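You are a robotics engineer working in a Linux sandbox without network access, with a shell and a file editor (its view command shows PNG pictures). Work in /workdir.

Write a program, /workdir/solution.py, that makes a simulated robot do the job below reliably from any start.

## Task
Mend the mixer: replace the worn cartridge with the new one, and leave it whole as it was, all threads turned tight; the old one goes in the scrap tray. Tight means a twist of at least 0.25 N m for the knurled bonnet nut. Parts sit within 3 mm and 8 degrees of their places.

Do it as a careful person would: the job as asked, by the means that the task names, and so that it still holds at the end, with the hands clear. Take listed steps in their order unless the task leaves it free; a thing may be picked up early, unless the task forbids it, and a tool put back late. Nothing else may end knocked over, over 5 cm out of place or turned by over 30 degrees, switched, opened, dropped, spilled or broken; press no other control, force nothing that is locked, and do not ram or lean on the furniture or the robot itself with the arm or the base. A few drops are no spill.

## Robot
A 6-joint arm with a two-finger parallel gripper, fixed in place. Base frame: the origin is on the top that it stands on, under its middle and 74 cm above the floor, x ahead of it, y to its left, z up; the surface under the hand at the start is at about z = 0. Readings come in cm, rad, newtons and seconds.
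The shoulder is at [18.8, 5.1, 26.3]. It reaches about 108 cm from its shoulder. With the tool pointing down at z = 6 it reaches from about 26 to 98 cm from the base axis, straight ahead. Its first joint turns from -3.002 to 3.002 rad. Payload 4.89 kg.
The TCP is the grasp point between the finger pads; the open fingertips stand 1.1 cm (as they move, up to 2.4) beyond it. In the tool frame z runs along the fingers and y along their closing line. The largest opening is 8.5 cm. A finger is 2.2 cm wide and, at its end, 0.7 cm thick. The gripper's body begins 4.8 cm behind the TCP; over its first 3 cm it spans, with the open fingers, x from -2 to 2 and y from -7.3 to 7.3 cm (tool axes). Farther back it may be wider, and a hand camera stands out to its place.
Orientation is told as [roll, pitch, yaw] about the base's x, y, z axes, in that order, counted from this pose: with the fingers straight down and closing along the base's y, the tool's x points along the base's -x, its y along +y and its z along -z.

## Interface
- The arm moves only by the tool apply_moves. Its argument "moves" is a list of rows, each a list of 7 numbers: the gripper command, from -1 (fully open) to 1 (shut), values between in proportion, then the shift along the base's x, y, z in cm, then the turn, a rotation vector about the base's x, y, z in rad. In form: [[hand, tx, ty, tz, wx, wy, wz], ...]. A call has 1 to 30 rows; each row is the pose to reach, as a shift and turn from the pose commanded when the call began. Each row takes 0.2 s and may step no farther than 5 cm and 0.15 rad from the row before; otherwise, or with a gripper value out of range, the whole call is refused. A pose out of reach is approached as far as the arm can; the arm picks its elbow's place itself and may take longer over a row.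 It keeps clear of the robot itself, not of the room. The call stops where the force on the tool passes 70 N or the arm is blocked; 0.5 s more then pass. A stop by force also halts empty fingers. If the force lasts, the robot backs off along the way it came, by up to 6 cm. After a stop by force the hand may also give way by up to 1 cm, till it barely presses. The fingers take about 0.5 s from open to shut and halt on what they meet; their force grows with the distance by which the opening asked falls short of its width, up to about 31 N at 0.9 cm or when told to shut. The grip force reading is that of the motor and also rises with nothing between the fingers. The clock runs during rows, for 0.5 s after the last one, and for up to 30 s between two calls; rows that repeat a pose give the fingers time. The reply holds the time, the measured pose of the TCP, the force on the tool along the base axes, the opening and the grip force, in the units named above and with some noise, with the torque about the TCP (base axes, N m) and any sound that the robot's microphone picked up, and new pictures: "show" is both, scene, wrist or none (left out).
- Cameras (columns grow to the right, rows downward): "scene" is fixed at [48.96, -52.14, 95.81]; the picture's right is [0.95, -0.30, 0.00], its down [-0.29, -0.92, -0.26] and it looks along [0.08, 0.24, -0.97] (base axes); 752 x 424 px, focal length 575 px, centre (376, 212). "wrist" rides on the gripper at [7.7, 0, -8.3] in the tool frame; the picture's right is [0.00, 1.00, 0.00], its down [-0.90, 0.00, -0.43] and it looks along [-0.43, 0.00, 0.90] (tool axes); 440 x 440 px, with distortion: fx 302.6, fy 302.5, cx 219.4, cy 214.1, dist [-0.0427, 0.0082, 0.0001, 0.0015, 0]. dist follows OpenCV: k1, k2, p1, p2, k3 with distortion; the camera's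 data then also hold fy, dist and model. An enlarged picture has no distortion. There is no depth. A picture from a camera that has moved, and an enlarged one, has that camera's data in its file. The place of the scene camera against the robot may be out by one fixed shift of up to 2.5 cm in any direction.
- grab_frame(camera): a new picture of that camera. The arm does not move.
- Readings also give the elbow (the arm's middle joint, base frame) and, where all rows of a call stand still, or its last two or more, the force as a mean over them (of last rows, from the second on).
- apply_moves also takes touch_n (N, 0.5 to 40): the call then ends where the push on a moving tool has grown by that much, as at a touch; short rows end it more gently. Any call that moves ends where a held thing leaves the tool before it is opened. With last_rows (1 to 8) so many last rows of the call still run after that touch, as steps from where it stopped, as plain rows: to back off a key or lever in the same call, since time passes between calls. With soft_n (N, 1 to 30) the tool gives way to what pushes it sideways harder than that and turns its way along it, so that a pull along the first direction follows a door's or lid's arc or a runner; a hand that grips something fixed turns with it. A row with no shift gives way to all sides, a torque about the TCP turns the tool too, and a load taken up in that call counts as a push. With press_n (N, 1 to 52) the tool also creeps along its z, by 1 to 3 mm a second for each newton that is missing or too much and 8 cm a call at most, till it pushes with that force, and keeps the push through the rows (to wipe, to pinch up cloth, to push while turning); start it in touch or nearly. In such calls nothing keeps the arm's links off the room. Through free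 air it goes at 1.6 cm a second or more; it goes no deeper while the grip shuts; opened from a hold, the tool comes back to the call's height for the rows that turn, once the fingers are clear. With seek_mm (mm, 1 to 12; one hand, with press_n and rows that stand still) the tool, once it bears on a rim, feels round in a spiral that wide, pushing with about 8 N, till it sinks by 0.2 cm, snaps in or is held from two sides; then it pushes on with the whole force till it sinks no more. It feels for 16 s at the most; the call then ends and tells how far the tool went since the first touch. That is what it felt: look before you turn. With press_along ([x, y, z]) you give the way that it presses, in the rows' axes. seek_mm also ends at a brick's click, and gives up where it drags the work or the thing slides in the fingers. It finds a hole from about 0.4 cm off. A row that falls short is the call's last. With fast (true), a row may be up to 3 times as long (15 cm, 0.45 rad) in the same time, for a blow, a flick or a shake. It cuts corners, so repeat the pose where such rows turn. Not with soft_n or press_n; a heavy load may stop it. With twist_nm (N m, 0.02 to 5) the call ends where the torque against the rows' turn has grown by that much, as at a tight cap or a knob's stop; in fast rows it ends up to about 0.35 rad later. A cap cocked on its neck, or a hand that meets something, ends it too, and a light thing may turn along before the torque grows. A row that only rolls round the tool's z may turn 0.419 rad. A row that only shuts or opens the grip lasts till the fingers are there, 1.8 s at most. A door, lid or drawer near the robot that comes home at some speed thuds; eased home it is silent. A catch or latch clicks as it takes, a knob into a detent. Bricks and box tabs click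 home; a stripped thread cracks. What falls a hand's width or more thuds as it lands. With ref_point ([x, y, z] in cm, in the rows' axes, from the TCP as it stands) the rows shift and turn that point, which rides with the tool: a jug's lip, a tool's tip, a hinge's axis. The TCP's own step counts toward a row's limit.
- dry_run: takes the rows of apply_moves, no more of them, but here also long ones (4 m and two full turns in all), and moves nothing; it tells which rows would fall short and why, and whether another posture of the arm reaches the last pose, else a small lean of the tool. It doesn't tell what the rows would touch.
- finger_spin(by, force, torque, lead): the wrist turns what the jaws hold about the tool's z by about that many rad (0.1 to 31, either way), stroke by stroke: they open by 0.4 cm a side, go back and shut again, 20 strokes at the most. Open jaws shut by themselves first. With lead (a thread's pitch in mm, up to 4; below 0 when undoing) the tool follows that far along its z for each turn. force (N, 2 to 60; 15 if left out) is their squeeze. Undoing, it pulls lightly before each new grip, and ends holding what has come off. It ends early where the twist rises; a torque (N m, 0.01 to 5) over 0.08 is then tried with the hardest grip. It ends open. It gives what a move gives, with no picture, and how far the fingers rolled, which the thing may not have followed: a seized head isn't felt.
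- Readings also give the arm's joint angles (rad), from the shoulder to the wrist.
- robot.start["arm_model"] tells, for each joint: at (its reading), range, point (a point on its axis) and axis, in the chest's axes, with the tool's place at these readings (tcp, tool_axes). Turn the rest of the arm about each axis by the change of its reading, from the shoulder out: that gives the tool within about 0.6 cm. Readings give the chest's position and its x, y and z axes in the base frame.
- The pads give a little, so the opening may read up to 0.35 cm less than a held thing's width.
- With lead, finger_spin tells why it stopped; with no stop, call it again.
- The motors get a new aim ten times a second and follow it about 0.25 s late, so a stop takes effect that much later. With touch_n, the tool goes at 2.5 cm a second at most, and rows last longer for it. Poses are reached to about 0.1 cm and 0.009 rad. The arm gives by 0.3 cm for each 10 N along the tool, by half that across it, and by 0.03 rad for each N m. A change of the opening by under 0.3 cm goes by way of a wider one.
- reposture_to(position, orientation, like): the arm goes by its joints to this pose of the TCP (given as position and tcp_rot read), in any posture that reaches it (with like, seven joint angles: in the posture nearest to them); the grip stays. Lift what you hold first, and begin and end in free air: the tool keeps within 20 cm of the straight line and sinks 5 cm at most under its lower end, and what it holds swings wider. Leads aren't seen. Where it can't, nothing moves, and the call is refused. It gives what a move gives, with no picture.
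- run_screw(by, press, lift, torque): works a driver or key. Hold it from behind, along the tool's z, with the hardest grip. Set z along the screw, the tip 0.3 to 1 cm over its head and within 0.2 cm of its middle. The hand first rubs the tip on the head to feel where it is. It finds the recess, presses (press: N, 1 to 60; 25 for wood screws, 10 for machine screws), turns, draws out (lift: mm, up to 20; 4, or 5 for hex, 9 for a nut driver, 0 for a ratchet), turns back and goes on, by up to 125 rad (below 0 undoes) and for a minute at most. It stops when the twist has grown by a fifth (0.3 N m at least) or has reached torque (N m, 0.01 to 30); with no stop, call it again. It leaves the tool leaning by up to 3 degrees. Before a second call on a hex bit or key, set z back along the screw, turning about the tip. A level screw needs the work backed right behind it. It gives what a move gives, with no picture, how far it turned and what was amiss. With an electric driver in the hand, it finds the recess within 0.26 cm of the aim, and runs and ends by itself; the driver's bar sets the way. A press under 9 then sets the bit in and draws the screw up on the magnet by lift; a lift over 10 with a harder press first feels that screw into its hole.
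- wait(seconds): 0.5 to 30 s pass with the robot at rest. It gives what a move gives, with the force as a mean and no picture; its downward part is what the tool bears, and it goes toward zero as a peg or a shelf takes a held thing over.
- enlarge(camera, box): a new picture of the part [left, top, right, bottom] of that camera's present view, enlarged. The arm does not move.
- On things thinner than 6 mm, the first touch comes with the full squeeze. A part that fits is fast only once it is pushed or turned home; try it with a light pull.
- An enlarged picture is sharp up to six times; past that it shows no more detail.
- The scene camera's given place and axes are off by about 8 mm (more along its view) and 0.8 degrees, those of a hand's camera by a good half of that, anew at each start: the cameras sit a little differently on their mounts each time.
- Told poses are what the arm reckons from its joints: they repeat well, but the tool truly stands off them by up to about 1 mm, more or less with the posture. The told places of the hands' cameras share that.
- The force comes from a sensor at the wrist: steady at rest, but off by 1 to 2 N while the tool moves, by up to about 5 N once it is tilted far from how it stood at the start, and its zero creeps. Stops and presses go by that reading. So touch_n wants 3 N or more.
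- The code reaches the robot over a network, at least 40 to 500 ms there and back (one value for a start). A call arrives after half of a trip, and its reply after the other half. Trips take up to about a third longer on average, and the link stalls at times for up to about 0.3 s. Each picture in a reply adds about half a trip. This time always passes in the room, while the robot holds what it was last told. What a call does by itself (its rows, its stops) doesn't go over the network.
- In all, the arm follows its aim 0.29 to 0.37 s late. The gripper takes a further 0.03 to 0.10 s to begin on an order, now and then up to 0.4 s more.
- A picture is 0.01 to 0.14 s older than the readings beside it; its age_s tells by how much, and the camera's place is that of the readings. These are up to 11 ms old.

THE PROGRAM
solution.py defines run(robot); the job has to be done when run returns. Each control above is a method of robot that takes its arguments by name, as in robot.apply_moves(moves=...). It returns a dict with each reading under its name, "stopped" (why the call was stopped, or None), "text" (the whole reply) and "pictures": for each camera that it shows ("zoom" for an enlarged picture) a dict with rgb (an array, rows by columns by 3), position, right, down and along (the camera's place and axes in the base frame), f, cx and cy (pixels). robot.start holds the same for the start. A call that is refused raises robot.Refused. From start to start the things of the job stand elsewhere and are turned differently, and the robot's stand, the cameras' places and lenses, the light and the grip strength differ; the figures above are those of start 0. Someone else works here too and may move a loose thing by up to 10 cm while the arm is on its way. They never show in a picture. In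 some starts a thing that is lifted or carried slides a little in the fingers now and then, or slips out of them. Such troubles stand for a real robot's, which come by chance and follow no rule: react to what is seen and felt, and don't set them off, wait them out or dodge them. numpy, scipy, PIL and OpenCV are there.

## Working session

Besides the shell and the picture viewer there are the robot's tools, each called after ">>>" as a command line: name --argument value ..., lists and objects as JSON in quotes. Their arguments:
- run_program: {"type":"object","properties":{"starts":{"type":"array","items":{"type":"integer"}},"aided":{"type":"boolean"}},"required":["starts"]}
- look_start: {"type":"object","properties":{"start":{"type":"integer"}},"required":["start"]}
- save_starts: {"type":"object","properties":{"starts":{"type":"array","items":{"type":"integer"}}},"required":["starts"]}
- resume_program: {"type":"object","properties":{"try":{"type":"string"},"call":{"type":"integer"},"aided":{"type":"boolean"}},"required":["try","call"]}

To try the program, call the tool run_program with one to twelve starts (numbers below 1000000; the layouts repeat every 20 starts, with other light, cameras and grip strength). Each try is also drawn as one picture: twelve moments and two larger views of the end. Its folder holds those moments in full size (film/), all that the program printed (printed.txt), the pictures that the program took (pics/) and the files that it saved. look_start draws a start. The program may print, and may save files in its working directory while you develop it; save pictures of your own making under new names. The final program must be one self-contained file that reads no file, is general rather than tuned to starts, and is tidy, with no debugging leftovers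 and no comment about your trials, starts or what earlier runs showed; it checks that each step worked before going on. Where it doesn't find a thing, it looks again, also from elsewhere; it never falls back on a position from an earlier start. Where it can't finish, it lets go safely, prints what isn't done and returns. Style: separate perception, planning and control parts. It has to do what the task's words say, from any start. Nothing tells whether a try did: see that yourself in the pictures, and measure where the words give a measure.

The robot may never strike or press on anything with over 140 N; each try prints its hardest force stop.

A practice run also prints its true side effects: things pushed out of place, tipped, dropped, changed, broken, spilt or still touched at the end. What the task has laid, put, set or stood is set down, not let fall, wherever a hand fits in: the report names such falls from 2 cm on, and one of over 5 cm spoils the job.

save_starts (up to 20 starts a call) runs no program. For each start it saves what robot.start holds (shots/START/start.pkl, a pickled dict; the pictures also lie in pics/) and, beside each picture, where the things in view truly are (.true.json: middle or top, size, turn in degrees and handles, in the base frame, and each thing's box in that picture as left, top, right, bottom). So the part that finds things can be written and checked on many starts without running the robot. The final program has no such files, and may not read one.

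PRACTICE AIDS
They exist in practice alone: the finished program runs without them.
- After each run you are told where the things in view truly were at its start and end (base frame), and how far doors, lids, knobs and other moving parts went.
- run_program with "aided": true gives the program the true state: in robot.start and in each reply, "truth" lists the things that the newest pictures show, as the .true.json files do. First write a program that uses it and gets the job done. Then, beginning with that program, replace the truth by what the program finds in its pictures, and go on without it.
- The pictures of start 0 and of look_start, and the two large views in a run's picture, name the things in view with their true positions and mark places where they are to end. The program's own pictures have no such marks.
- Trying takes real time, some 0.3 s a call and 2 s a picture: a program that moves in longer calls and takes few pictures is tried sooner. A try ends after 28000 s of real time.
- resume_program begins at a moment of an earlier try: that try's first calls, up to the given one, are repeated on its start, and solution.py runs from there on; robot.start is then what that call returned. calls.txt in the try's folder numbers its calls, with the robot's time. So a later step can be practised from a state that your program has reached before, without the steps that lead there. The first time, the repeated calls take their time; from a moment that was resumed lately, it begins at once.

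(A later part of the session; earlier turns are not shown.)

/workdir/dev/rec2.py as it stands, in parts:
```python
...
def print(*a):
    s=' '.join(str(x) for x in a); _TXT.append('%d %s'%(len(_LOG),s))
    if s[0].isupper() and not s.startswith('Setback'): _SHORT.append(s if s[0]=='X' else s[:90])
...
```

```bash
cd /workdir && sed -n 1700,2070p solution.py
```

```text
            self.bench.note_tray(tray)

    def _go(self, pose):
        if self.hand.part is None:
            self.arm.preset(FULL_OPENING)
        self.hand.travel(pose)

    def glance(self):
        """A wide view from where the hand is."""
        view = self.eyes.wide()
        if self.hand.part is not None:
            view.hide(self.hand.load(self.hand.part.hull))
        self.bench.carve(view)
        return view

    def _tour(self):
        """New views from the poses of the first survey."""
        views = []
        for pose in self.poses:
            self._go(pose)
            views.append(self.glance())
        return views

    def wide_tour(self):
        """Views from straight above, round the mixer as far as the bench and the arm allow."""
        hub, views = Pose(self.bench.mixer((SURVEY_HEIGHT + 5) * UP), self.poses[1].yaw, 0.3), []
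        for angle in spread(0, TURN, TURN / 6):
            self._go(hub)
            planner = self.hand.planner()
            poses = (replace(hub, point=hub.point + at(out * heading(angle), 0)) for out in (22, 15, 8))
            self._go(next((pose for pose in poses if not planner.ventures(pose) and planner.within_reach(pose)), hub))
            views.append(self.glance())
        self._go(hub)
        return views

    def _close_ups(self, poses, point, radius):
        """Views of a point from poses that differ by their yaw alone."""
        self._go(poses[0])
        views = [self.eyes.close_up(point, radius)]
        reached = self.arm.reach(replace(self.arm.pose, yaw=poses[1].yaw))
        if reached is not None and self.arm.roll(reached[0].yaw):
            views.append(self.eyes.close_up(point, radius))
        return views

    def on_mixer(self, part):
        """The part's place if it is on the mixer, or None."""
        side = math.copysign(QUARTER, wrap(self.arm.pose.yaw - self.bench.mixer.yaw))
        poses = [Pose(at(self.bench.mixer.origin, LOOK_HEIGHT), self.bench.mixer.yaw + turn) for turn in (side, -side)]
        views = self._close_ups(poses, self.bench.seat(part)(part.height * UP), 4.5)
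        sighting = find_on_mixer(part, views, self.bench.mixer)
        return sighting.place if sighting.sure else None

    def near(self, part, spot):
        """The part's place if it rests near the spot, or None."""
        poses = self.hand.planner().lookouts(spot)
        if poses is None:
            return None
        views = [view.hide_mixer(self.bench.mixer)
                 for view in self._close_ups(poses, at(spot, part.height / 2), part.radius + 3.5)]
        sighting = find_resting(part, views, spot, 3.0)
        if sighting.edges < 0.62 and min(sighting.colour, sighting.surroundings) > 0.5:
            sighting = find_propped(part, views, sighting)
        possible = apart(sighting.place(part.middle), self.bench.mixer.origin) > BODY_RADIUS
        return settled(part, sighting.place) if sighting.sure and possible else None

    def _spots(self, part):
        """Points where the part may lie; more of the bench is searched as they run out."""
        bench = self.bench
        if part in bench.places:
            yield bench.places.pop(part)(part.middle)
        else:
            yield from itertools.islice(likely_spots(part, self.views, self.views, bench.grid, bench.ruled_out()), 1)
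        yield from likely_spots(part, self._tour(), self.views, bench.grid, bench.ruled_out())
        views = self.wide_tour()
        yield from likely_spots(part, views, [], bench.grid, bench.ruled_out() | (widened(bench.known(part), 3) > 0))

    def find(self, part):
        """Finds the part wherever it is, and notes its place."""
        last = self.bench.places.get(part)
        place = self.on_mixer(part) if last and self.bench.on_mixer(last, within=8.0) else None
        place = place or next(filter(None, (self.near(part, spot) for spot in self._spots(part))), None)
        place = place or self.on_mixer(part)
        if place is None:
            raise Trouble(f"the {part.name} is nowhere to be seen")
        if last and not part.keyed and place.slant < 0.06:
            place = Place.upright(place.origin, last.yaw)
        self.bench.note(part, place)
        return place

    def find_tray(self):
        """Looks at the tray where it was, else all over the bench, and notes its place."""
        for search in (self._tour, self.wide_tour, list):
            if self.bench.tray is not None:
                self._go(Pose(at(self.bench.tray.origin, LOOK_HEIGHT), self.arm.pose.yaw))
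                tray = find_tray([self.glance()], Grid(self.bench.tray.origin, 20, 0.25))
                if tray is not None:
                    self.bench.note_tray(tray)
                    return
            views = search()
            self.bench.tray = find_tray(views, self.bench.grid) if views else None
        raise Trouble("the scrap tray is nowhere to be seen")


class Fitter:
    """Does the steps of the job, each with its checks."""

    ATTEMPTS = 6
    TIGHT = 0.35    # N m, with a margin over the 0.25 that is asked

    def __init__(self, hand, scout):
        self.hand, self.scout, self.arm, self.bench = hand, scout, hand.arm, hand.bench
        self.untouched = set(self.bench.places)

    def bring(self, part, deliver):
        """Fetches the part and delivers it, beginning again after each setback."""
        for _ in range(self.ATTEMPTS):
            try:
                if self.hand.part is None:
                    self.fetch(part)
                deliver(self, part)
                return
            except (Setback, self.arm.robot.Refused) as setback:
                print(f"Setback with the {part.name}: {setback}.")
        raise Trouble(f"too many setbacks with the {part.name}")

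    def plan(self, part, question, *details):
        """Asks the planner. Where it finds no way, more of the bench is looked at and it is asked again."""
        answer = question(self.hand.planner(part), *details)
        if answer is None:
            self.scout.wide_tour()
            answer = question(self.hand.planner(part), *details)
        return answer

    def fetch(self, part):
        """Ends with the part in the hand, held from above.

        One that has fallen over is stood up first; one that is hemmed in, or was missed twice, is drawn into the open.
        """
        for _ in range(10):
            place = self.bench.places[part] if part in self.untouched else self.scout.find(part)
            self.untouched.discard(part)
            if self.bench.on_mixer(place) and place.slant < 0.35:
                self.take_off(part, place)
                return
            tries = sum(apart(pose.point, place(part.middle)) < part.radius for pose in self.bench.tried)
            if tries % 3 == 2 and self.coax(part, place):
                continue
            grip = self.hand.planner(part).carrying_grip(place)
            if grip is not None:
                self.pick_up(part, place, grip)
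                return
            grip = self.plan(part, Planner.righting_grip, place)
            if grip is not None:
                self.bench.shunned[self.bench.grid.index(place.origin)] |= place.slant < 0.1
                self.pick_up(part, place, grip)
                self.park(part, grip.tilt_after)
            elif not self.coax(part, place):
                raise Trouble(f"the {part.name} lies where the hand cannot get at it")
        raise Trouble(f"the {part.name} cannot be stood up in the open")

    def coax(self, part, place):
        """Draws a part that is hemmed in toward the open. Tells whether there was a way to."""
        poses = self.hand.planner(part).dragging_poses(place)
        if poses is not None:
            self.bench.tried.append(poses[0])
            self.hand.drag(*poses)
            self.bench.places[part] = place.shifted((poses[1].point - poses[0].point) / 2)
        return poses is not None

    def pick_up(self, part, place, grip):
        """Takes the part off the bench."""
        way_out = self.hand.planner(part).way_out(grip, place)
        self.bench.tried.append(grip.poses[0])
        self.hand.grasp(grip)
        self.hand.hold(part, grip.poses[-1].place.inverse @ place)
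        if way_out is not grip.poses[-1]:
            if not self.hand.try_move(way_out.wound_near(self.arm.pose.yaw), step=0.4, touch_n=8):
                self.hand.release()
                raise Setback("it is caught under the spout")
        self.bench.tried.pop()
        self.hand.move(self.arm.pose.raised(1.5), step=0.5)

    def take_off(self, part, place):
        """Takes the part off the mixer."""
        place = Place.upright(place.origin, place.yaw if part.keyed else self.bench.mixer.yaw)
        pose = self.hand.planner(part).grip_pose(place, place.yaw, 0.0, np.zeros(3), part.width)
        self.hand.grasp(Grip((pose,), part.width))
        if part is NUT:
            self.unscrew()
        self.hand.hold(part, pose.place.inverse @ place)
        self.hand.move(self.arm.pose.raised(3.5), step=0.4)
        self.hand.check_load()

    def park(self, part, tilt=None):
        """Sets the held part down on a spot of the bench that is seen to be free."""
        for looks_left in (3, 2, 1, 0):
            pose = self.plan(part, Planner.parking_pose, level_tilt(self.hand.held) if tilt is None else tilt)
            if pose is None:
                raise Trouble(f"there is no free spot for the {part.name}")
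            footprint = (pose.place @ self.hand.held)(part.middle + 1.3 * (part.hull - part.middle))
            self.hand.travel(Pose(pose.point + 6 * UP, pose.yaw))
            bare = not looks_left or is_bare(self.scout.glance(), footprint)
            if bare and self.hand.set_down(self.hand.travel(pose)):
                return
            self.bench.shunned[self.bench.grid.index(footprint)] = True
        raise Trouble(f"there is no free spot for the {part.name}")

    def scrap(self, part):
        """Sets the held part down in the tray."""
        self.scout.find_tray()
        self.hand.check_load()
        pose = self.hand.planner().scrapping_pose()
        if pose is None:
            raise Trouble("the hand cannot get at the scrap tray")
        if not self.hand.set_down(self.hand.travel(pose)):
            raise Setback("it met something over the tray")
        self.scout.find_tray()
        seen = self.scout.near(part, self.bench.places[part](part.middle))
        if seen is not None:
            self.bench.note(part, seen)
        if not self.bench.in_tray(part):
            raise Setback("it is not in the tray")

    def fit(self, part):
        """Puts the held part in its seat, and looks whether it sits there."""
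        self.hand.travel(self.hand.planner().fitting_pose(self.hand.held))
        self.hand.check_load()
        if not self.insert(part):
            self.hand.move(self.arm.pose.raised(3.5), step=0.4)
            self.park(part)
            raise Setback("it did not go into its seat")
        screwed = part is not NUT or self.screw_on()
        self.hand.release()
        place = self.scout.on_mixer(part)
        if place is not None:
            self.bench.note(part, place)
        seat, place = self.bench.seat(part), self.bench.places[part]
        turned_by = abs(wrap(place.yaw - seat.yaw)) if part.keyed else 0.0
        if not screwed or place.origin[2] - part.seat > 0.25 or max(turned_by, place.slant) > 0.12:
            raise Setback("it does not sit fast in its seat")

    def insert(self, part):
        """Lowers the held part onto its seat, feeling round where it catches. Tells whether it got there."""
        goal = self.hand.planner().fitting_pose(self.hand.held).wound_near(self.arm.pose.yaw)
        landing = part.seat + (THREAD_TURNS * THREAD_LEAD if part is NUT else 0.0)
        push = 8 if part in (DOME, LEVER) else 4

        def is_home():
            return self.hand.load.origin[2] < landing + 0.3

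        if (goal.place @ self.hand.held).slant > 0.3:
            return False
        self.hand.move(goal.raised(4.4), step=1.0)
        self.arm.settle()
        for turn, reach_mm in ((0.0, 2), (0.05, 2), (-0.05, 3), (0.0, 4), (0.0, 0)):
            self.hand.try_move(self.arm.pose.at_height(goal.point[2] - 0.6), step=0.15, touch_n=push)
            if is_home() or self.hand.check_load() and is_home():
                return True
            if reach_mm and part.keyed:
                self.hand.move(replace(self.arm.pose.raised(0.1), yaw=goal.yaw + turn))
            if reach_mm:
                self.arm.seek(reach_mm)
        return False

    def _regrip(self, yaw, lift=0.0):
        """Takes the nut afresh at the yaw. Gives the twist that is read while the fingers are off it."""
        self.arm.fingers(NUT.width + 1.4)
        self.arm.glide(Pose(at(self.bench.mixer.origin, self.arm.pose.point[2] + lift), self.arm.pose.yaw))
        self.arm.roll(yaw)
        zero = self.arm.twist
        self.arm.squeeze(NUT.width)
        return zero

    def _stroke(self, yaw, press=0.0, **options):
        """Turns the nut to the yaw, following the thread. Tells whether it got there."""
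        start = self.arm.pose
        rise = (yaw - start.yaw) * THREAD_LEAD / TURN - press
        return self.arm.glide(Pose(at(self.bench.mixer.origin, start.point[2] + rise), yaw), turn=0.12, **options)

    def unscrew(self):
        """Undoes the gripped nut stroke by stroke, till it follows a light pull."""
        for _ in range(7):
            low, high = self.arm.wrist_range()
            self._stroke(high)
            before = self.arm.hand.origin[2]
            self.arm.glide(self.arm.pose.raised(0.35), rest=2)
            if self.arm.hand.origin[2] > before + 0.25:
                return
            self.arm.glide(self.arm.pose.raised(-0.35))
            self._regrip(low)
        self.arm.fingers(NUT.width + FINGER_ROOM)
        raise Setback("it does not come off")

    def screw_on(self):
        """Runs the nut down and tightens it. Tells whether it then bears the twist that is asked."""
        for _ in range(7):
            low, high = self.arm.wrist_range()
            stopped = not self._stroke(low, press=0.12, twist_nm=self.TIGHT)
            resists = stopped or abs(self.arm.twist) > self.TIGHT / 2
            zero = self._regrip(high, lift=0.0 if stopped else 0.12)
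            if resists and self._holds_twist(zero):
                return True
        return False

    def _holds_twist(self, zero):
        """Turns on in small steps till four readings of the twist, since single ones scatter, show it tight."""
        shown = 0
        for _ in range(30):
            self.arm.glide(replace(self.arm.pose, yaw=self.arm.pose.yaw - 0.04), rest=2)
            shown += self.arm.twist - zero > self.TIGHT
            if shown == 4:
                return True
        return False

    def withdraw(self):
        """Sets down whatever is still held, and takes the hand clear."""
        if self.hand.part is not None:
            self.park(self.hand.part)
        self.arm.fingers(min(self.arm.width + FINGER_ROOM, FULL_OPENING))
        self.arm.glide(self.arm.pose.at_height(SURVEY_HEIGHT))


STEPS = (("take off the lever", LEVER, Fitter.park),
         ("take off the dome", DOME, Fitter.park),
         ("undo the bonnet nut", NUT, Fitter.park),
         ("put the worn cartridge in the scrap tray", WORN, Fitter.scrap),
         ("fit the new cartridge", NEW, Fitter.fit),
         ("tighten the bonnet nut", NUT, Fitter.fit),
         ("fit the dome", DOME, Fitter.fit),
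         ("fit the lever", LEVER, Fitter.fit))


def run(robot):
    arm = Arm(robot)
    eyes = Eyes(robot, arm)
    found = next(filter(None, (study_mixer(arm, eyes, guess) for guess in mixer_guesses(arm, eyes))), None)
    if found is None:
        print("Nothing is done: the mixer is nowhere to be seen.")
        return
    mixer, survey = found
    hand = Hand(arm, eyes, Bench(mixer))
    fitter = Fitter(hand, Scout(hand, survey))
    steps = list(STEPS)
    try:
        while steps:
            fitter.bring(*steps[0][1:])
            steps.pop(0)
        print("The mixer is mended.")
    except Trouble as trouble:
        print(f"Stopped, since {trouble}. Not done: {'; '.join(step[0] for step in steps)}.")
    try:
        fitter.withdraw()
    except (Trouble, Setback, robot.Refused) as trouble:
        print(f"The hand could not be taken clear: {trouble}.")
```

```bash
cd /workdir && cp solution.py v/final_070.py && md5sum solution.py && ls runs | grep -E 'start(46[0-9]|47[01])$'
```

```text
fa6bf875a035880146308352a2755b7a  solution.py
```

>>> run_program --starts '[460,461,462,463,464,465,466,467,468,469,470,471]'

```text
start 460: the program ran to its end; ended at 1110 s after 610 calls; force stops 0; side effects: none; picture: runs/070_start460/film.png
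truly, at the start (base frame, cm): new cartridge middle [48.1, -21.9, 3.3], turned -80.0 degrees; chrome dome middle [55.0, -31.3, 10.0], turned 10.0 degrees; mixer lever middle [55.6, -34.5, 12.8], turned 10.0 degrees; scrap tray top [75.0, -40.5, 0.4], turned 24.0 degrees; scrap tray middle [75.0, -40.5, 1.3], turned 24.0 degrees; mixer leaflet middle [77.5, -11.5, 13.3], turned -46.0 degrees
truly, at the end (base frame, cm): chrome dome middle [55.0, -31.3, 10.0], turned 10.0 degrees; mixer lever middle [55.6, -34.5, 12.8], turned 10.0 degrees; worn cartridge middle [75.1, -40.5, 3.7], turned 10.0 degrees; scrap tray top [75.0, -40.5, 0.4], turned 24.0 degrees; mixer leaflet middle [77.5, -11.5, 13.3], turned -46.0 degrees; scrap tray middle [75.0, -40.5, 1.3], turned 24.0 degrees
Setback with the nut: it slipped out of the fingers.
Setback with the dome: it slipped out of the fingers.
Setback with the lever: it slipped out of the fingers.
Setback with the lever: it slipped out of the fingers.
The mixer is mended.

start 461: the program ran to its end; ended at 733 s after 392 calls; force stops 0; side effects: none; picture: runs/070_start461/film.png
truly, at the start (base frame, cm): new cartridge middle [23.0, -72.1, 3.3], turned 137.0 degrees; chrome dome middle [26.8, -51.0, 10.0], turned -35.0 degrees; mixer lever middle [24.9, -53.7, 12.8], turned -35.0 degrees; scrap tray top [31.8, -76.5, 0.4], turned -90.0 degrees
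truly, at the end (base frame, cm): chrome dome middle [26.8, -51.0, 10.0], turned -35.0 degrees; mixer lever middle [24.9, -53.6, 12.8], turned -36.0 degrees; worn cartridge middle [31.8, -76.3, 3.7], turned -135.0 degrees; scrap tray top [31.8, -76.5, 0.4], turned -90.0 degrees; mixer leaflet middle [53.6, -60.5, 13.3], turned -104.0 degrees; scrap tray middle [31.8, -76.5, 1.3], turned -90.0 degrees
Setback with the worn cartridge: it slipped out of the fingers.
Setback with the dome: it slipped out of the fingers.
The mixer is mended.

start 462: the program ran to its end; ended at 684 s after 354 calls; force stops 0; side effects: none; picture: runs/070_start462/film.png
truly, at the start (base frame, cm): new cartridge middle [53.2, -23.6, 3.3], turned -84.0 degrees; chrome dome middle [44.4, -13.6, 10.0], turned 10.0 degrees; mixer lever middle [45.0, -16.8, 12.8], turned 10.0 degrees; scrap tray top [67.8, -23.3, 0.4], turned 139.0 degrees; mixer leaflet middle [66.0, 4.9, 13.3], turned -39.0 degrees
truly, at the end (base frame, cm): chrome dome middle [44.4, -13.6, 10.0], turned 10.0 degrees; mixer lever middle [44.9, -16.8, 12.8], turned 9.0 degrees; worn cartridge middle [68.0, -23.3, 3.7], turned 10.0 degrees; scrap tray top [67.8, -23.3, 0.4], turned 139.0 degrees; mixer leaflet middle [66.0, 4.9, 13.3], turned -39.0 degrees; scrap tray middle [67.8, -23.3, 1.3], turned 139.0 degrees
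The mixer is mended.

start 463: the program ran to its end; ended at 754 s after 363 calls; force stops 0; side effects: none; picture: runs/070_start463/film.png
truly, at the start (base frame, cm): new cartridge middle [10.0, -31.3, 3.3], turned -26.0 degrees; chrome dome middle [26.8, -36.0, 10.0], turned -35.0 degrees; mixer lever middle [24.9, -38.7, 12.8], turned -35.0 degrees; scrap tray top [38.4, -39.4, 0.4], turned 81.0 degrees; scrap tray middle [38.4, -39.4, 1.3], turned 81.0 degrees
truly, at the end (base frame, cm): chrome dome middle [26.8, -36.0, 10.0], turned -35.0 degrees; mixer lever middle [24.9, -38.6, 12.8], turned -36.0 degrees; worn cartridge middle [38.2, -39.5, 3.7], turned 85.0 degrees; scrap tray top [38.4, -39.4, 0.4], turned 81.0 degrees; scrap tray middle [38.4, -39.4, 1.3], turned 81.0 degrees; mixer leaflet middle [57.0, -50.6, 13.3], turned -89.0 degrees
Setback with the lever: the fingers shut to 2.4 cm and not to 3.8 cm.
The mixer is mended.

start 464: the program ran to its end; ended at 594 s after 345 calls; force stops 0; side effects: none; picture: runs/070_start464/film.png
truly, at the start (base frame, cm): new cartridge middle [54.8, -22.8, 3.3], turned -162.0 degrees; chrome dome middle [44.4, -27.7, 10.0], turned 10.0 degrees; mixer lever middle [45.0, -30.9, 12.8], turned 10.0 degrees; scrap tray top [59.8, -36.9, 0.4], turned 153.0 degrees; fill valve leaflet middle [33.7, 22.4, 13.3], turned -45.0 degrees; mixer leaflet middle [67.6, -9.6, 13.3], turned -49.0 degrees; black float middle [22.5, 10.5, 2.2], turned -45.0 degrees
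truly, at the end (base frame, cm): chrome dome middle [44.4, -27.7, 10.0], turned 10.0 degrees; mixer lever middle [45.0, -30.9, 12.8], turned 10.0 degrees; worn cartridge middle [59.9, -36.9, 3.7], turned 10.0 degrees; scrap tray top [59.8, -36.9, 0.4], turned 153.0 degrees; scrap tray middle [59.8, -36.9, 1.3], turned 153.0 degrees; mixer leaflet middle [67.6, -9.6, 13.3], turned -49.0 degrees
The mixer is mended.

start 465: the program ran to its end; ended at 619 s after 349 calls; force stops 0; side effects: none; picture: runs/070_start465/film.png
truly, at the start (base frame, cm): new cartridge middle [59.0, -19.5, 3.3], turned 88.0 degrees; chrome dome middle [47.9, -10.0, 10.0], turned 10.0 degrees; mixer lever middle [48.5, -13.2, 12.8], turned 10.0 degrees; scrap tray top [69.5, -24.5, 0.4], turned -45.0 degrees; mixer leaflet middle [79.3, -3.9, 13.3], turned -60.0 degrees
truly, at the end (base frame, cm): chrome dome middle [47.9, -10.0, 10.0], turned 11.0 degrees; mixer lever middle [48.5, -13.2, 12.8], turned 9.0 degrees; worn cartridge middle [69.4, -24.6, 3.7], turned 30.0 degrees; scrap tray top [69.5, -24.5, 0.4], turned -45.0 degrees; mixer leaflet middle [79.3, -3.9, 13.3], turned -60.0 degrees; scrap tray middle [69.5, -24.5, 1.3], turned -45.0 degrees
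Setback with the dome: it slipped out of the fingers.
The mixer is mended.

start 466: the program ran to its end; ended at 586 s after 349 calls; force stops 0; side effects: none; picture: runs/070_start466/film.png
truly, at the start (base frame, cm): new cartridge middle [57.8, -32.7, 3.3], turned -174.0 degrees; chrome dome middle [47.9, -24.2, 10.0], turned 10.0 degrees; mixer lever middle [48.5, -27.4, 12.8], turned 10.0 degrees; scrap tray top [69.5, -38.7, 0.4], turned -45.0 degrees; mixer leaflet middle [67.8, -8.0, 13.3], turned -47.0 degrees
truly, at the end (base frame, cm): chrome dome middle [47.9, -24.2, 10.0], turned 10.0 degrees; mixer lever middle [48.5, -27.4, 12.8], turned 10.0 degrees; worn cartridge middle [69.4, -38.6, 3.7], turned 10.0 degrees; scrap tray top [69.5, -38.7, 0.4], turned -45.0 degrees; mixer leaflet middle [67.8, -8.0, 13.3], turned -47.0 degrees; scrap tray middle [69.5, -38.7, 1.3], turned -45.0 degrees
Setback with the nut: the fingers met something on their way down.
The mixer is mended.

start 467: the program ran to its end; ended at 760 s after 413 calls; force stops 0; side effects: none; picture: runs/070_start467/film.png
truly, at the start (base frame, cm): new cartridge middle [63.5, -15.8, 3.3], turned -74.0 degrees; chrome dome middle [55.0, -24.2, 10.0], turned 10.0 degrees; mixer lever middle [55.6, -27.4, 12.8], turned 10.0 degrees; scrap tray top [69.1, -30.8, 0.4], turned 4.0 degrees
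truly, at the end (base frame, cm): chrome dome middle [55.0, -24.2, 10.0], turned 10.0 degrees; mixer lever middle [55.5, -27.4, 12.8], turned 9.0 degrees; worn cartridge middle [69.1, -30.6, 3.7], turned 10.0 degrees; scrap tray top [69.1, -30.8, 0.4], turned 4.0 degrees; scrap tray middle [69.1, -30.8, 1.3], turned 4.0 degrees; mixer leaflet middle [80.3, -7.6, 13.3], turned -41.0 degrees
Setback with the nut: it slipped out of the fingers.
Setback with the nut: the fingers shut to 3.2 cm and not to 4.6 cm.
Setback with the dome: it slipped out of the fingers.
The mixer is mended.

start 468: the program ran to its end; ended at 620 s after 335 calls; force stops 0; side effects: none; picture: runs/070_start468/film.png
truly, at the start (base frame, cm): new cartridge middle [39.3, 4.2, 3.3], turned -74.0 degrees; chrome dome middle [40.9, -10.0, 10.0], turned 10.0 degrees; mixer lever middle [41.4, -13.2, 12.8], turned 10.0 degrees; scrap tray top [62.4, -24.5, 0.4], turned -45.0 degrees; mixer leaflet middle [67.3, 3.5, 13.3], turned -50.0 degrees
truly, at the end (base frame, cm): chrome dome middle [40.9, -10.0, 10.0], turned 19.0 degrees; mixer lever middle [41.4, -13.3, 12.8], turned 9.0 degrees; worn cartridge middle [62.4, -24.5, 3.7], turned 10.0 degrees; scrap tray top [62.4, -24.5, 0.4], turned -45.0 degrees; mixer leaflet middle [67.3, 3.5, 13.3], turned -50.0 degrees; scrap tray middle [62.4, -24.5, 1.3], turned -45.0 degrees
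Setback with the dome: it slipped out of the fingers.
The mixer is mended.

start 469: the program ran to its end; ended at 617 s after 340 calls; force stops 0; side effects: none; picture: runs/070_start469/film.png
truly, at the start (base frame, cm): new cartridge middle [49.7, -26.5, 3.3], turned 30.0 degrees; chrome dome middle [40.9, -10.0, 10.0], turned 10.0 degrees; mixer lever middle [41.4, -13.2, 12.8], turned 10.0 degrees; scrap tray top [54.1, -9.4, 0.4], turned -164.0 degrees; fill valve leaflet middle [30.2, 40.1, 13.3], turned -45.0 degrees; mixer leaflet middle [66.7, 5.0, 13.3], turned -46.0 degrees; black float middle [19.0, 28.1, 2.2], turned -45.0 degrees
truly, at the end (base frame, cm): chrome dome middle [40.9, -10.0, 10.0], turned 10.0 degrees; mixer lever middle [41.4, -13.2, 12.8], turned 10.0 degrees; worn cartridge middle [54.3, -9.2, 3.7], turned 40.0 degrees; scrap tray top [54.1, -9.4, 0.4], turned -164.0 degrees; scrap tray middle [54.1, -9.4, 1.3], turned -164.0 degrees; mixer leaflet middle [66.7, 5.0, 13.3], turned -46.0 degrees
The mixer is mended.

start 470: the program ran to its end; ended at 672 s after 383 calls; force stops 0; side effects: none; picture: runs/070_start470/film.png
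truly, at the start (base frame, cm): new cartridge middle [61.8, -34.1, 3.3], turned -119.0 degrees; chrome dome middle [55.0, -17.1, 10.0], turned 10.0 degrees; mixer lever middle [55.6, -20.3, 12.8], turned 10.0 degrees; scrap tray top [72.4, -27.2, 0.4], turned -113.0 degrees; mixer leaflet middle [81.6, -5.5, 13.3], turned -34.0 degrees; fill valve leaflet middle [44.3, 33.0, 13.3], turned -45.0 degrees; black float middle [33.1, 21.1, 2.2], turned -45.0 degrees
truly, at the end (base frame, cm): chrome dome middle [55.0, -17.1, 10.0], turned 10.0 degrees; mixer lever middle [55.5, -20.3, 12.8], turned 9.0 degrees; worn cartridge middle [72.5, -27.2, 3.7], turned 10.0 degrees; scrap tray top [72.4, -27.2, 0.4], turned -113.0 degrees; mixer leaflet middle [81.6, -5.5, 13.3], turned -34.0 degrees; scrap tray middle [72.4, -27.2, 1.3], turned -113.0 degrees
Setback with the new cartridge: the fingers shut to 0.0 cm and not to 0.9 cm.
The mixer is mended.

start 471: the program ran to its end; ended at 583 s after 368 calls; force stops 0; side effects: none; picture: runs/070_start471/film.png
truly, at the start (base frame, cm): new cartridge middle [62.4, -36.1, 3.3], turned -23.0 degrees; chrome dome middle [51.5, -27.7, 10.0], turned 10.0 degrees; mixer lever middle [52.0, -30.9, 12.8], turned 10.0 degrees; scrap tray top [73.0, -42.2, 0.4], turned -45.0 degrees; mixer leaflet middle [72.3, -17.9, 13.3], turned -45.0 degrees
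truly, at the end (base frame, cm): chrome dome middle [51.5, -27.7, 10.0], turned 10.0 degrees; mixer lever middle [52.0, -30.9, 12.8], turned 10.0 degrees; worn cartridge middle [73.0, -42.3, 3.7], turned 40.0 degrees; scrap tray top [73.0, -42.2, 0.4], turned -45.0 degrees; mixer leaflet middle [72.3, -17.9, 13.3], turned -45.0 degrees; scrap tray middle [73.0, -42.2, 1.3], turned -45.0 degrees
Setback with the nut: the fingers shut to 3.2 cm and not to 4.6 cm.
The mixer is mended.
```

```bash
cd /workdir && ls runs/070_start460 runs/070_start460/film | head -40; ls runs/070_start460/pics | wc -l; sed -n 1,8p runs/070_start462/calls.txt | cut -c1-300; python - <<'E'
from PIL import Image, ImageDraw
W,H=480,270
m=Image.new('RGB',(W*3,H*4))
for k,s in enumerate(range(460,472)):
    im=Image.open(f'runs/070_start{s}/film.png').convert('RGB').crop((0,619,640,980)).resize((W,H))
    ImageDraw.Draw(im).text((4,4),str(s),fill='white')
    m.paste(im,((k%3)*W,(k//3)*H))
m.save('pics/end_070.png')
E
```

```text
runs/070_start460:
calls.txt
film
film.png
pics
printed.txt
solution.py

runs/070_start460/film:
00_0s.png
01_39s.png
02_77s.png
03_117s.png
04_165s.png
05_243s.png
06_394s.png
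07_543s.png
08_709s.png
09_833s.png
10_983s.png
11_1110s.png
202
1 0.2 s grab_frame
2 0.7 s grab_frame
3 4.1 s apply_moves
4 6.4 s apply_moves
5 6.7 s grab_frame
6 10.6 s apply_moves
7 10.9 s grab_frame
8 11.4 s enlarge
```

View /workdir/pics/end_070.png

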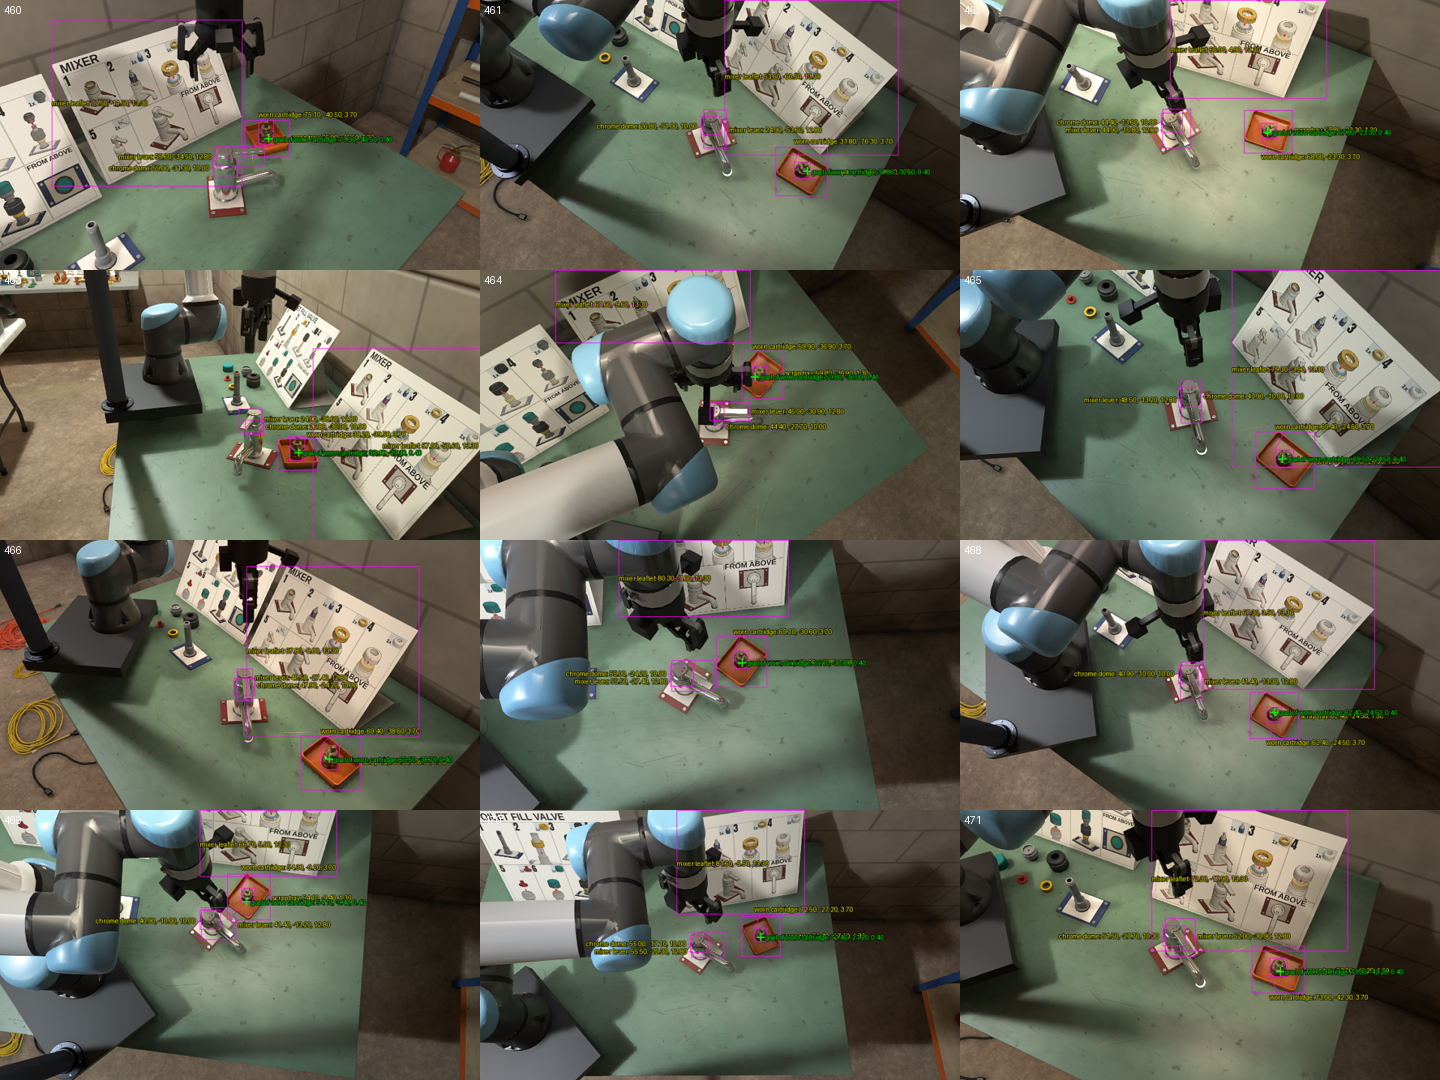

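View /workdir/runs/070_start460/film.png

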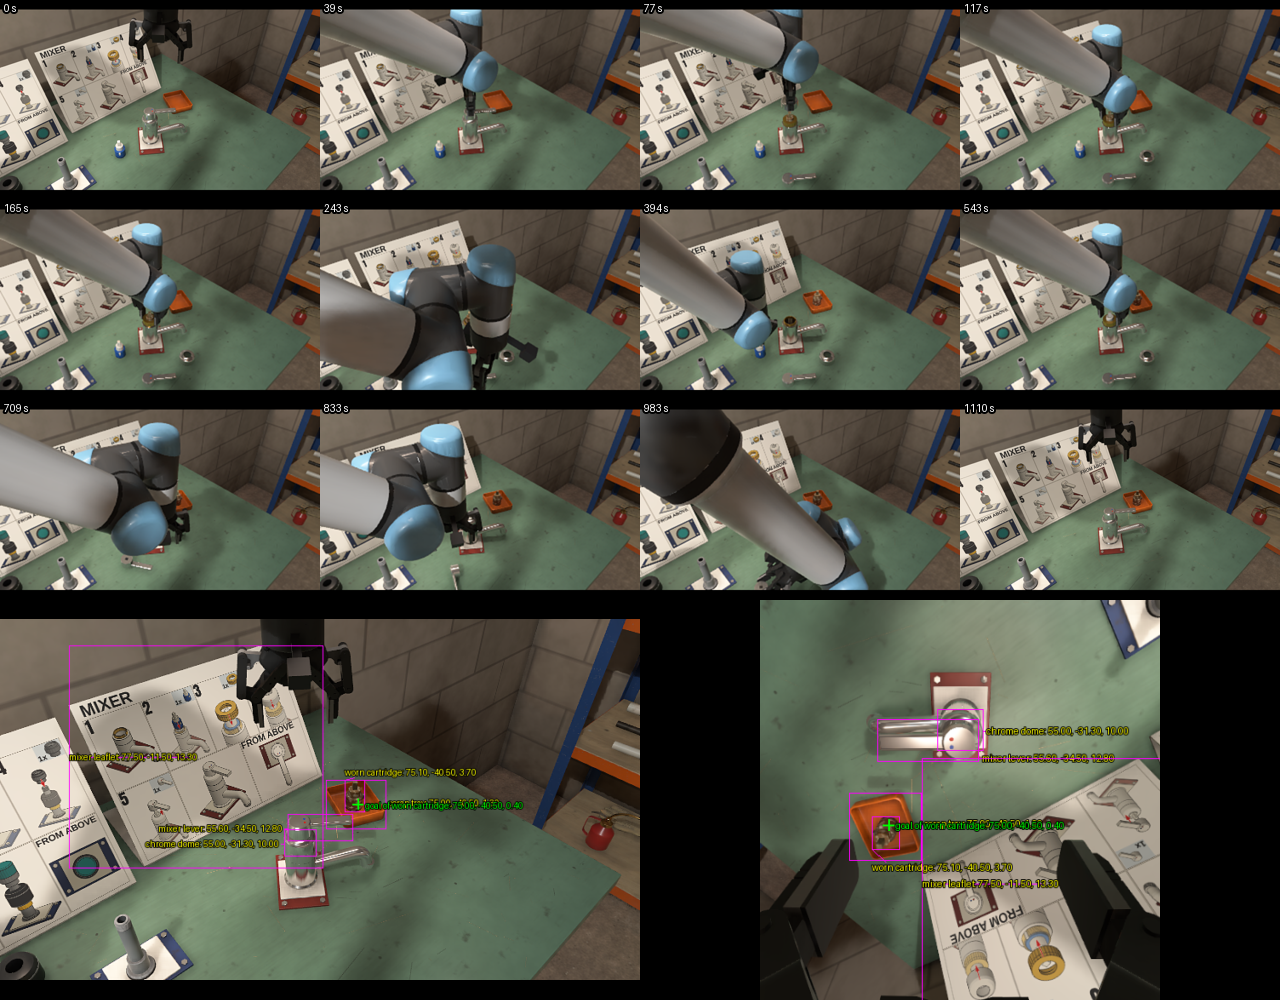

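```bash
cd /workdir && cmp solution.py runs/070_start468/solution.py && echo same && python - <<'E'
from PIL import Image, ImageDraw
import glob
fs=sorted(f for f in glob.glob('runs/070_start468/pics/*.png') if 'zoom' in f)
print(len(fs))
sel=fs[8:20]+fs[-16:]
S=220
m=Image.new('RGB',(S*7,S*4))
for k,f in enumerate(sel):
    im=Image.open(f).convert('RGB').resize((S,S)); ImageDraw.Draw(im).text((3,3),f.split('/')[-1],fill='yellow')
    m.paste(im,((k%7)*S,(k//7)*S))
m.save('pics/dome_468.png')
E
cat runs/070_start*/printed.txt | grep Setback | sed 's/.*: //; s/[0-9.]\+ cm/N/g' | sort | uniq -c
```

```text
same
41
     10 it slipped out of the fingers.
      1 the fingers met something on their way down.
      4 the fingers shut to N and not to N.
```

View /workdir/pics/dome_468.png

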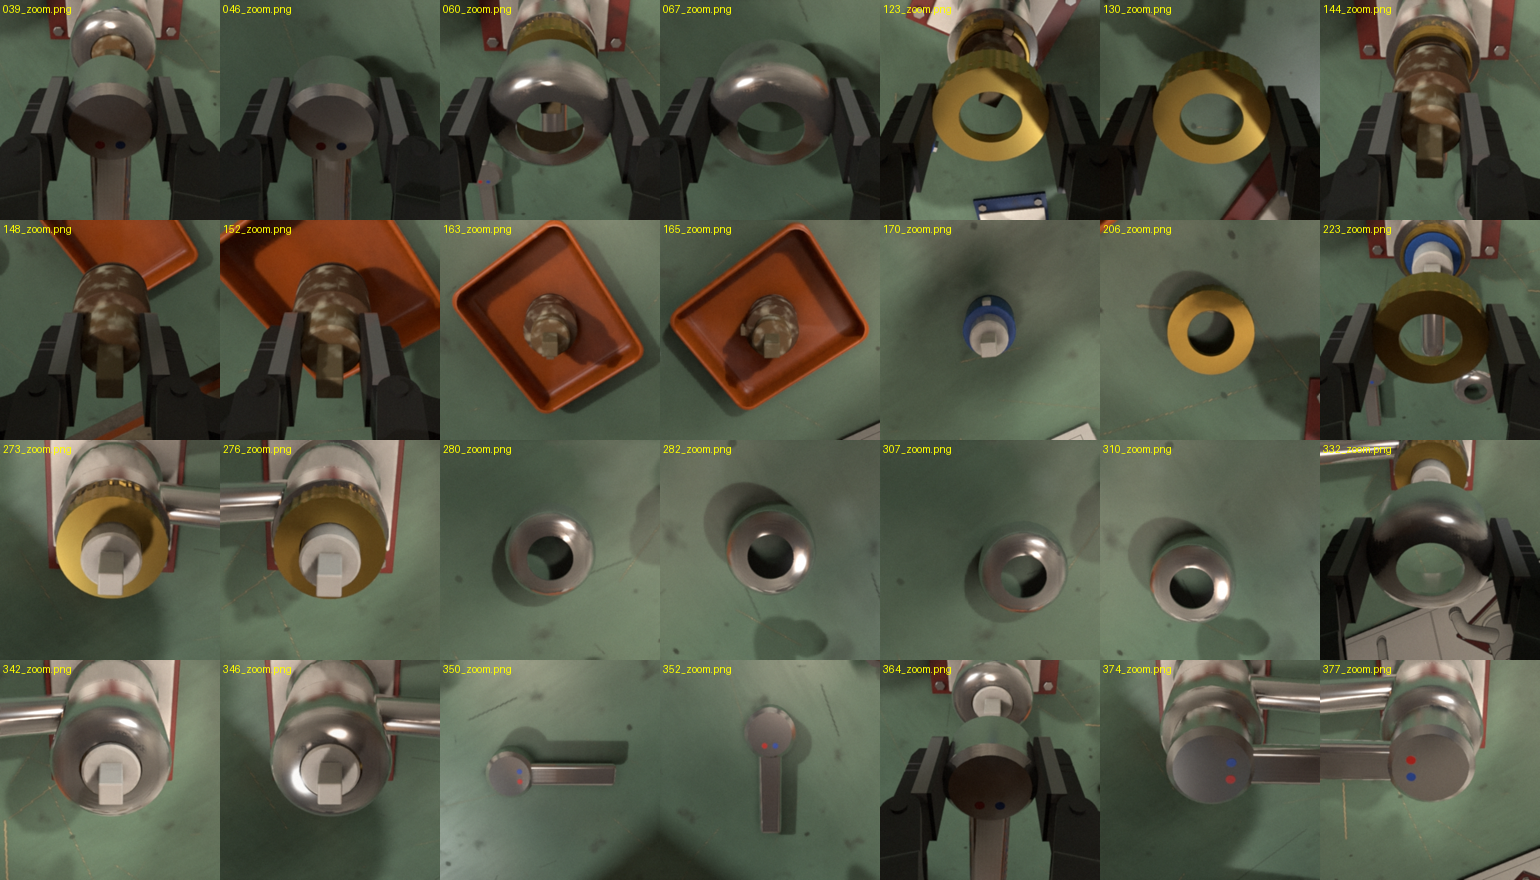

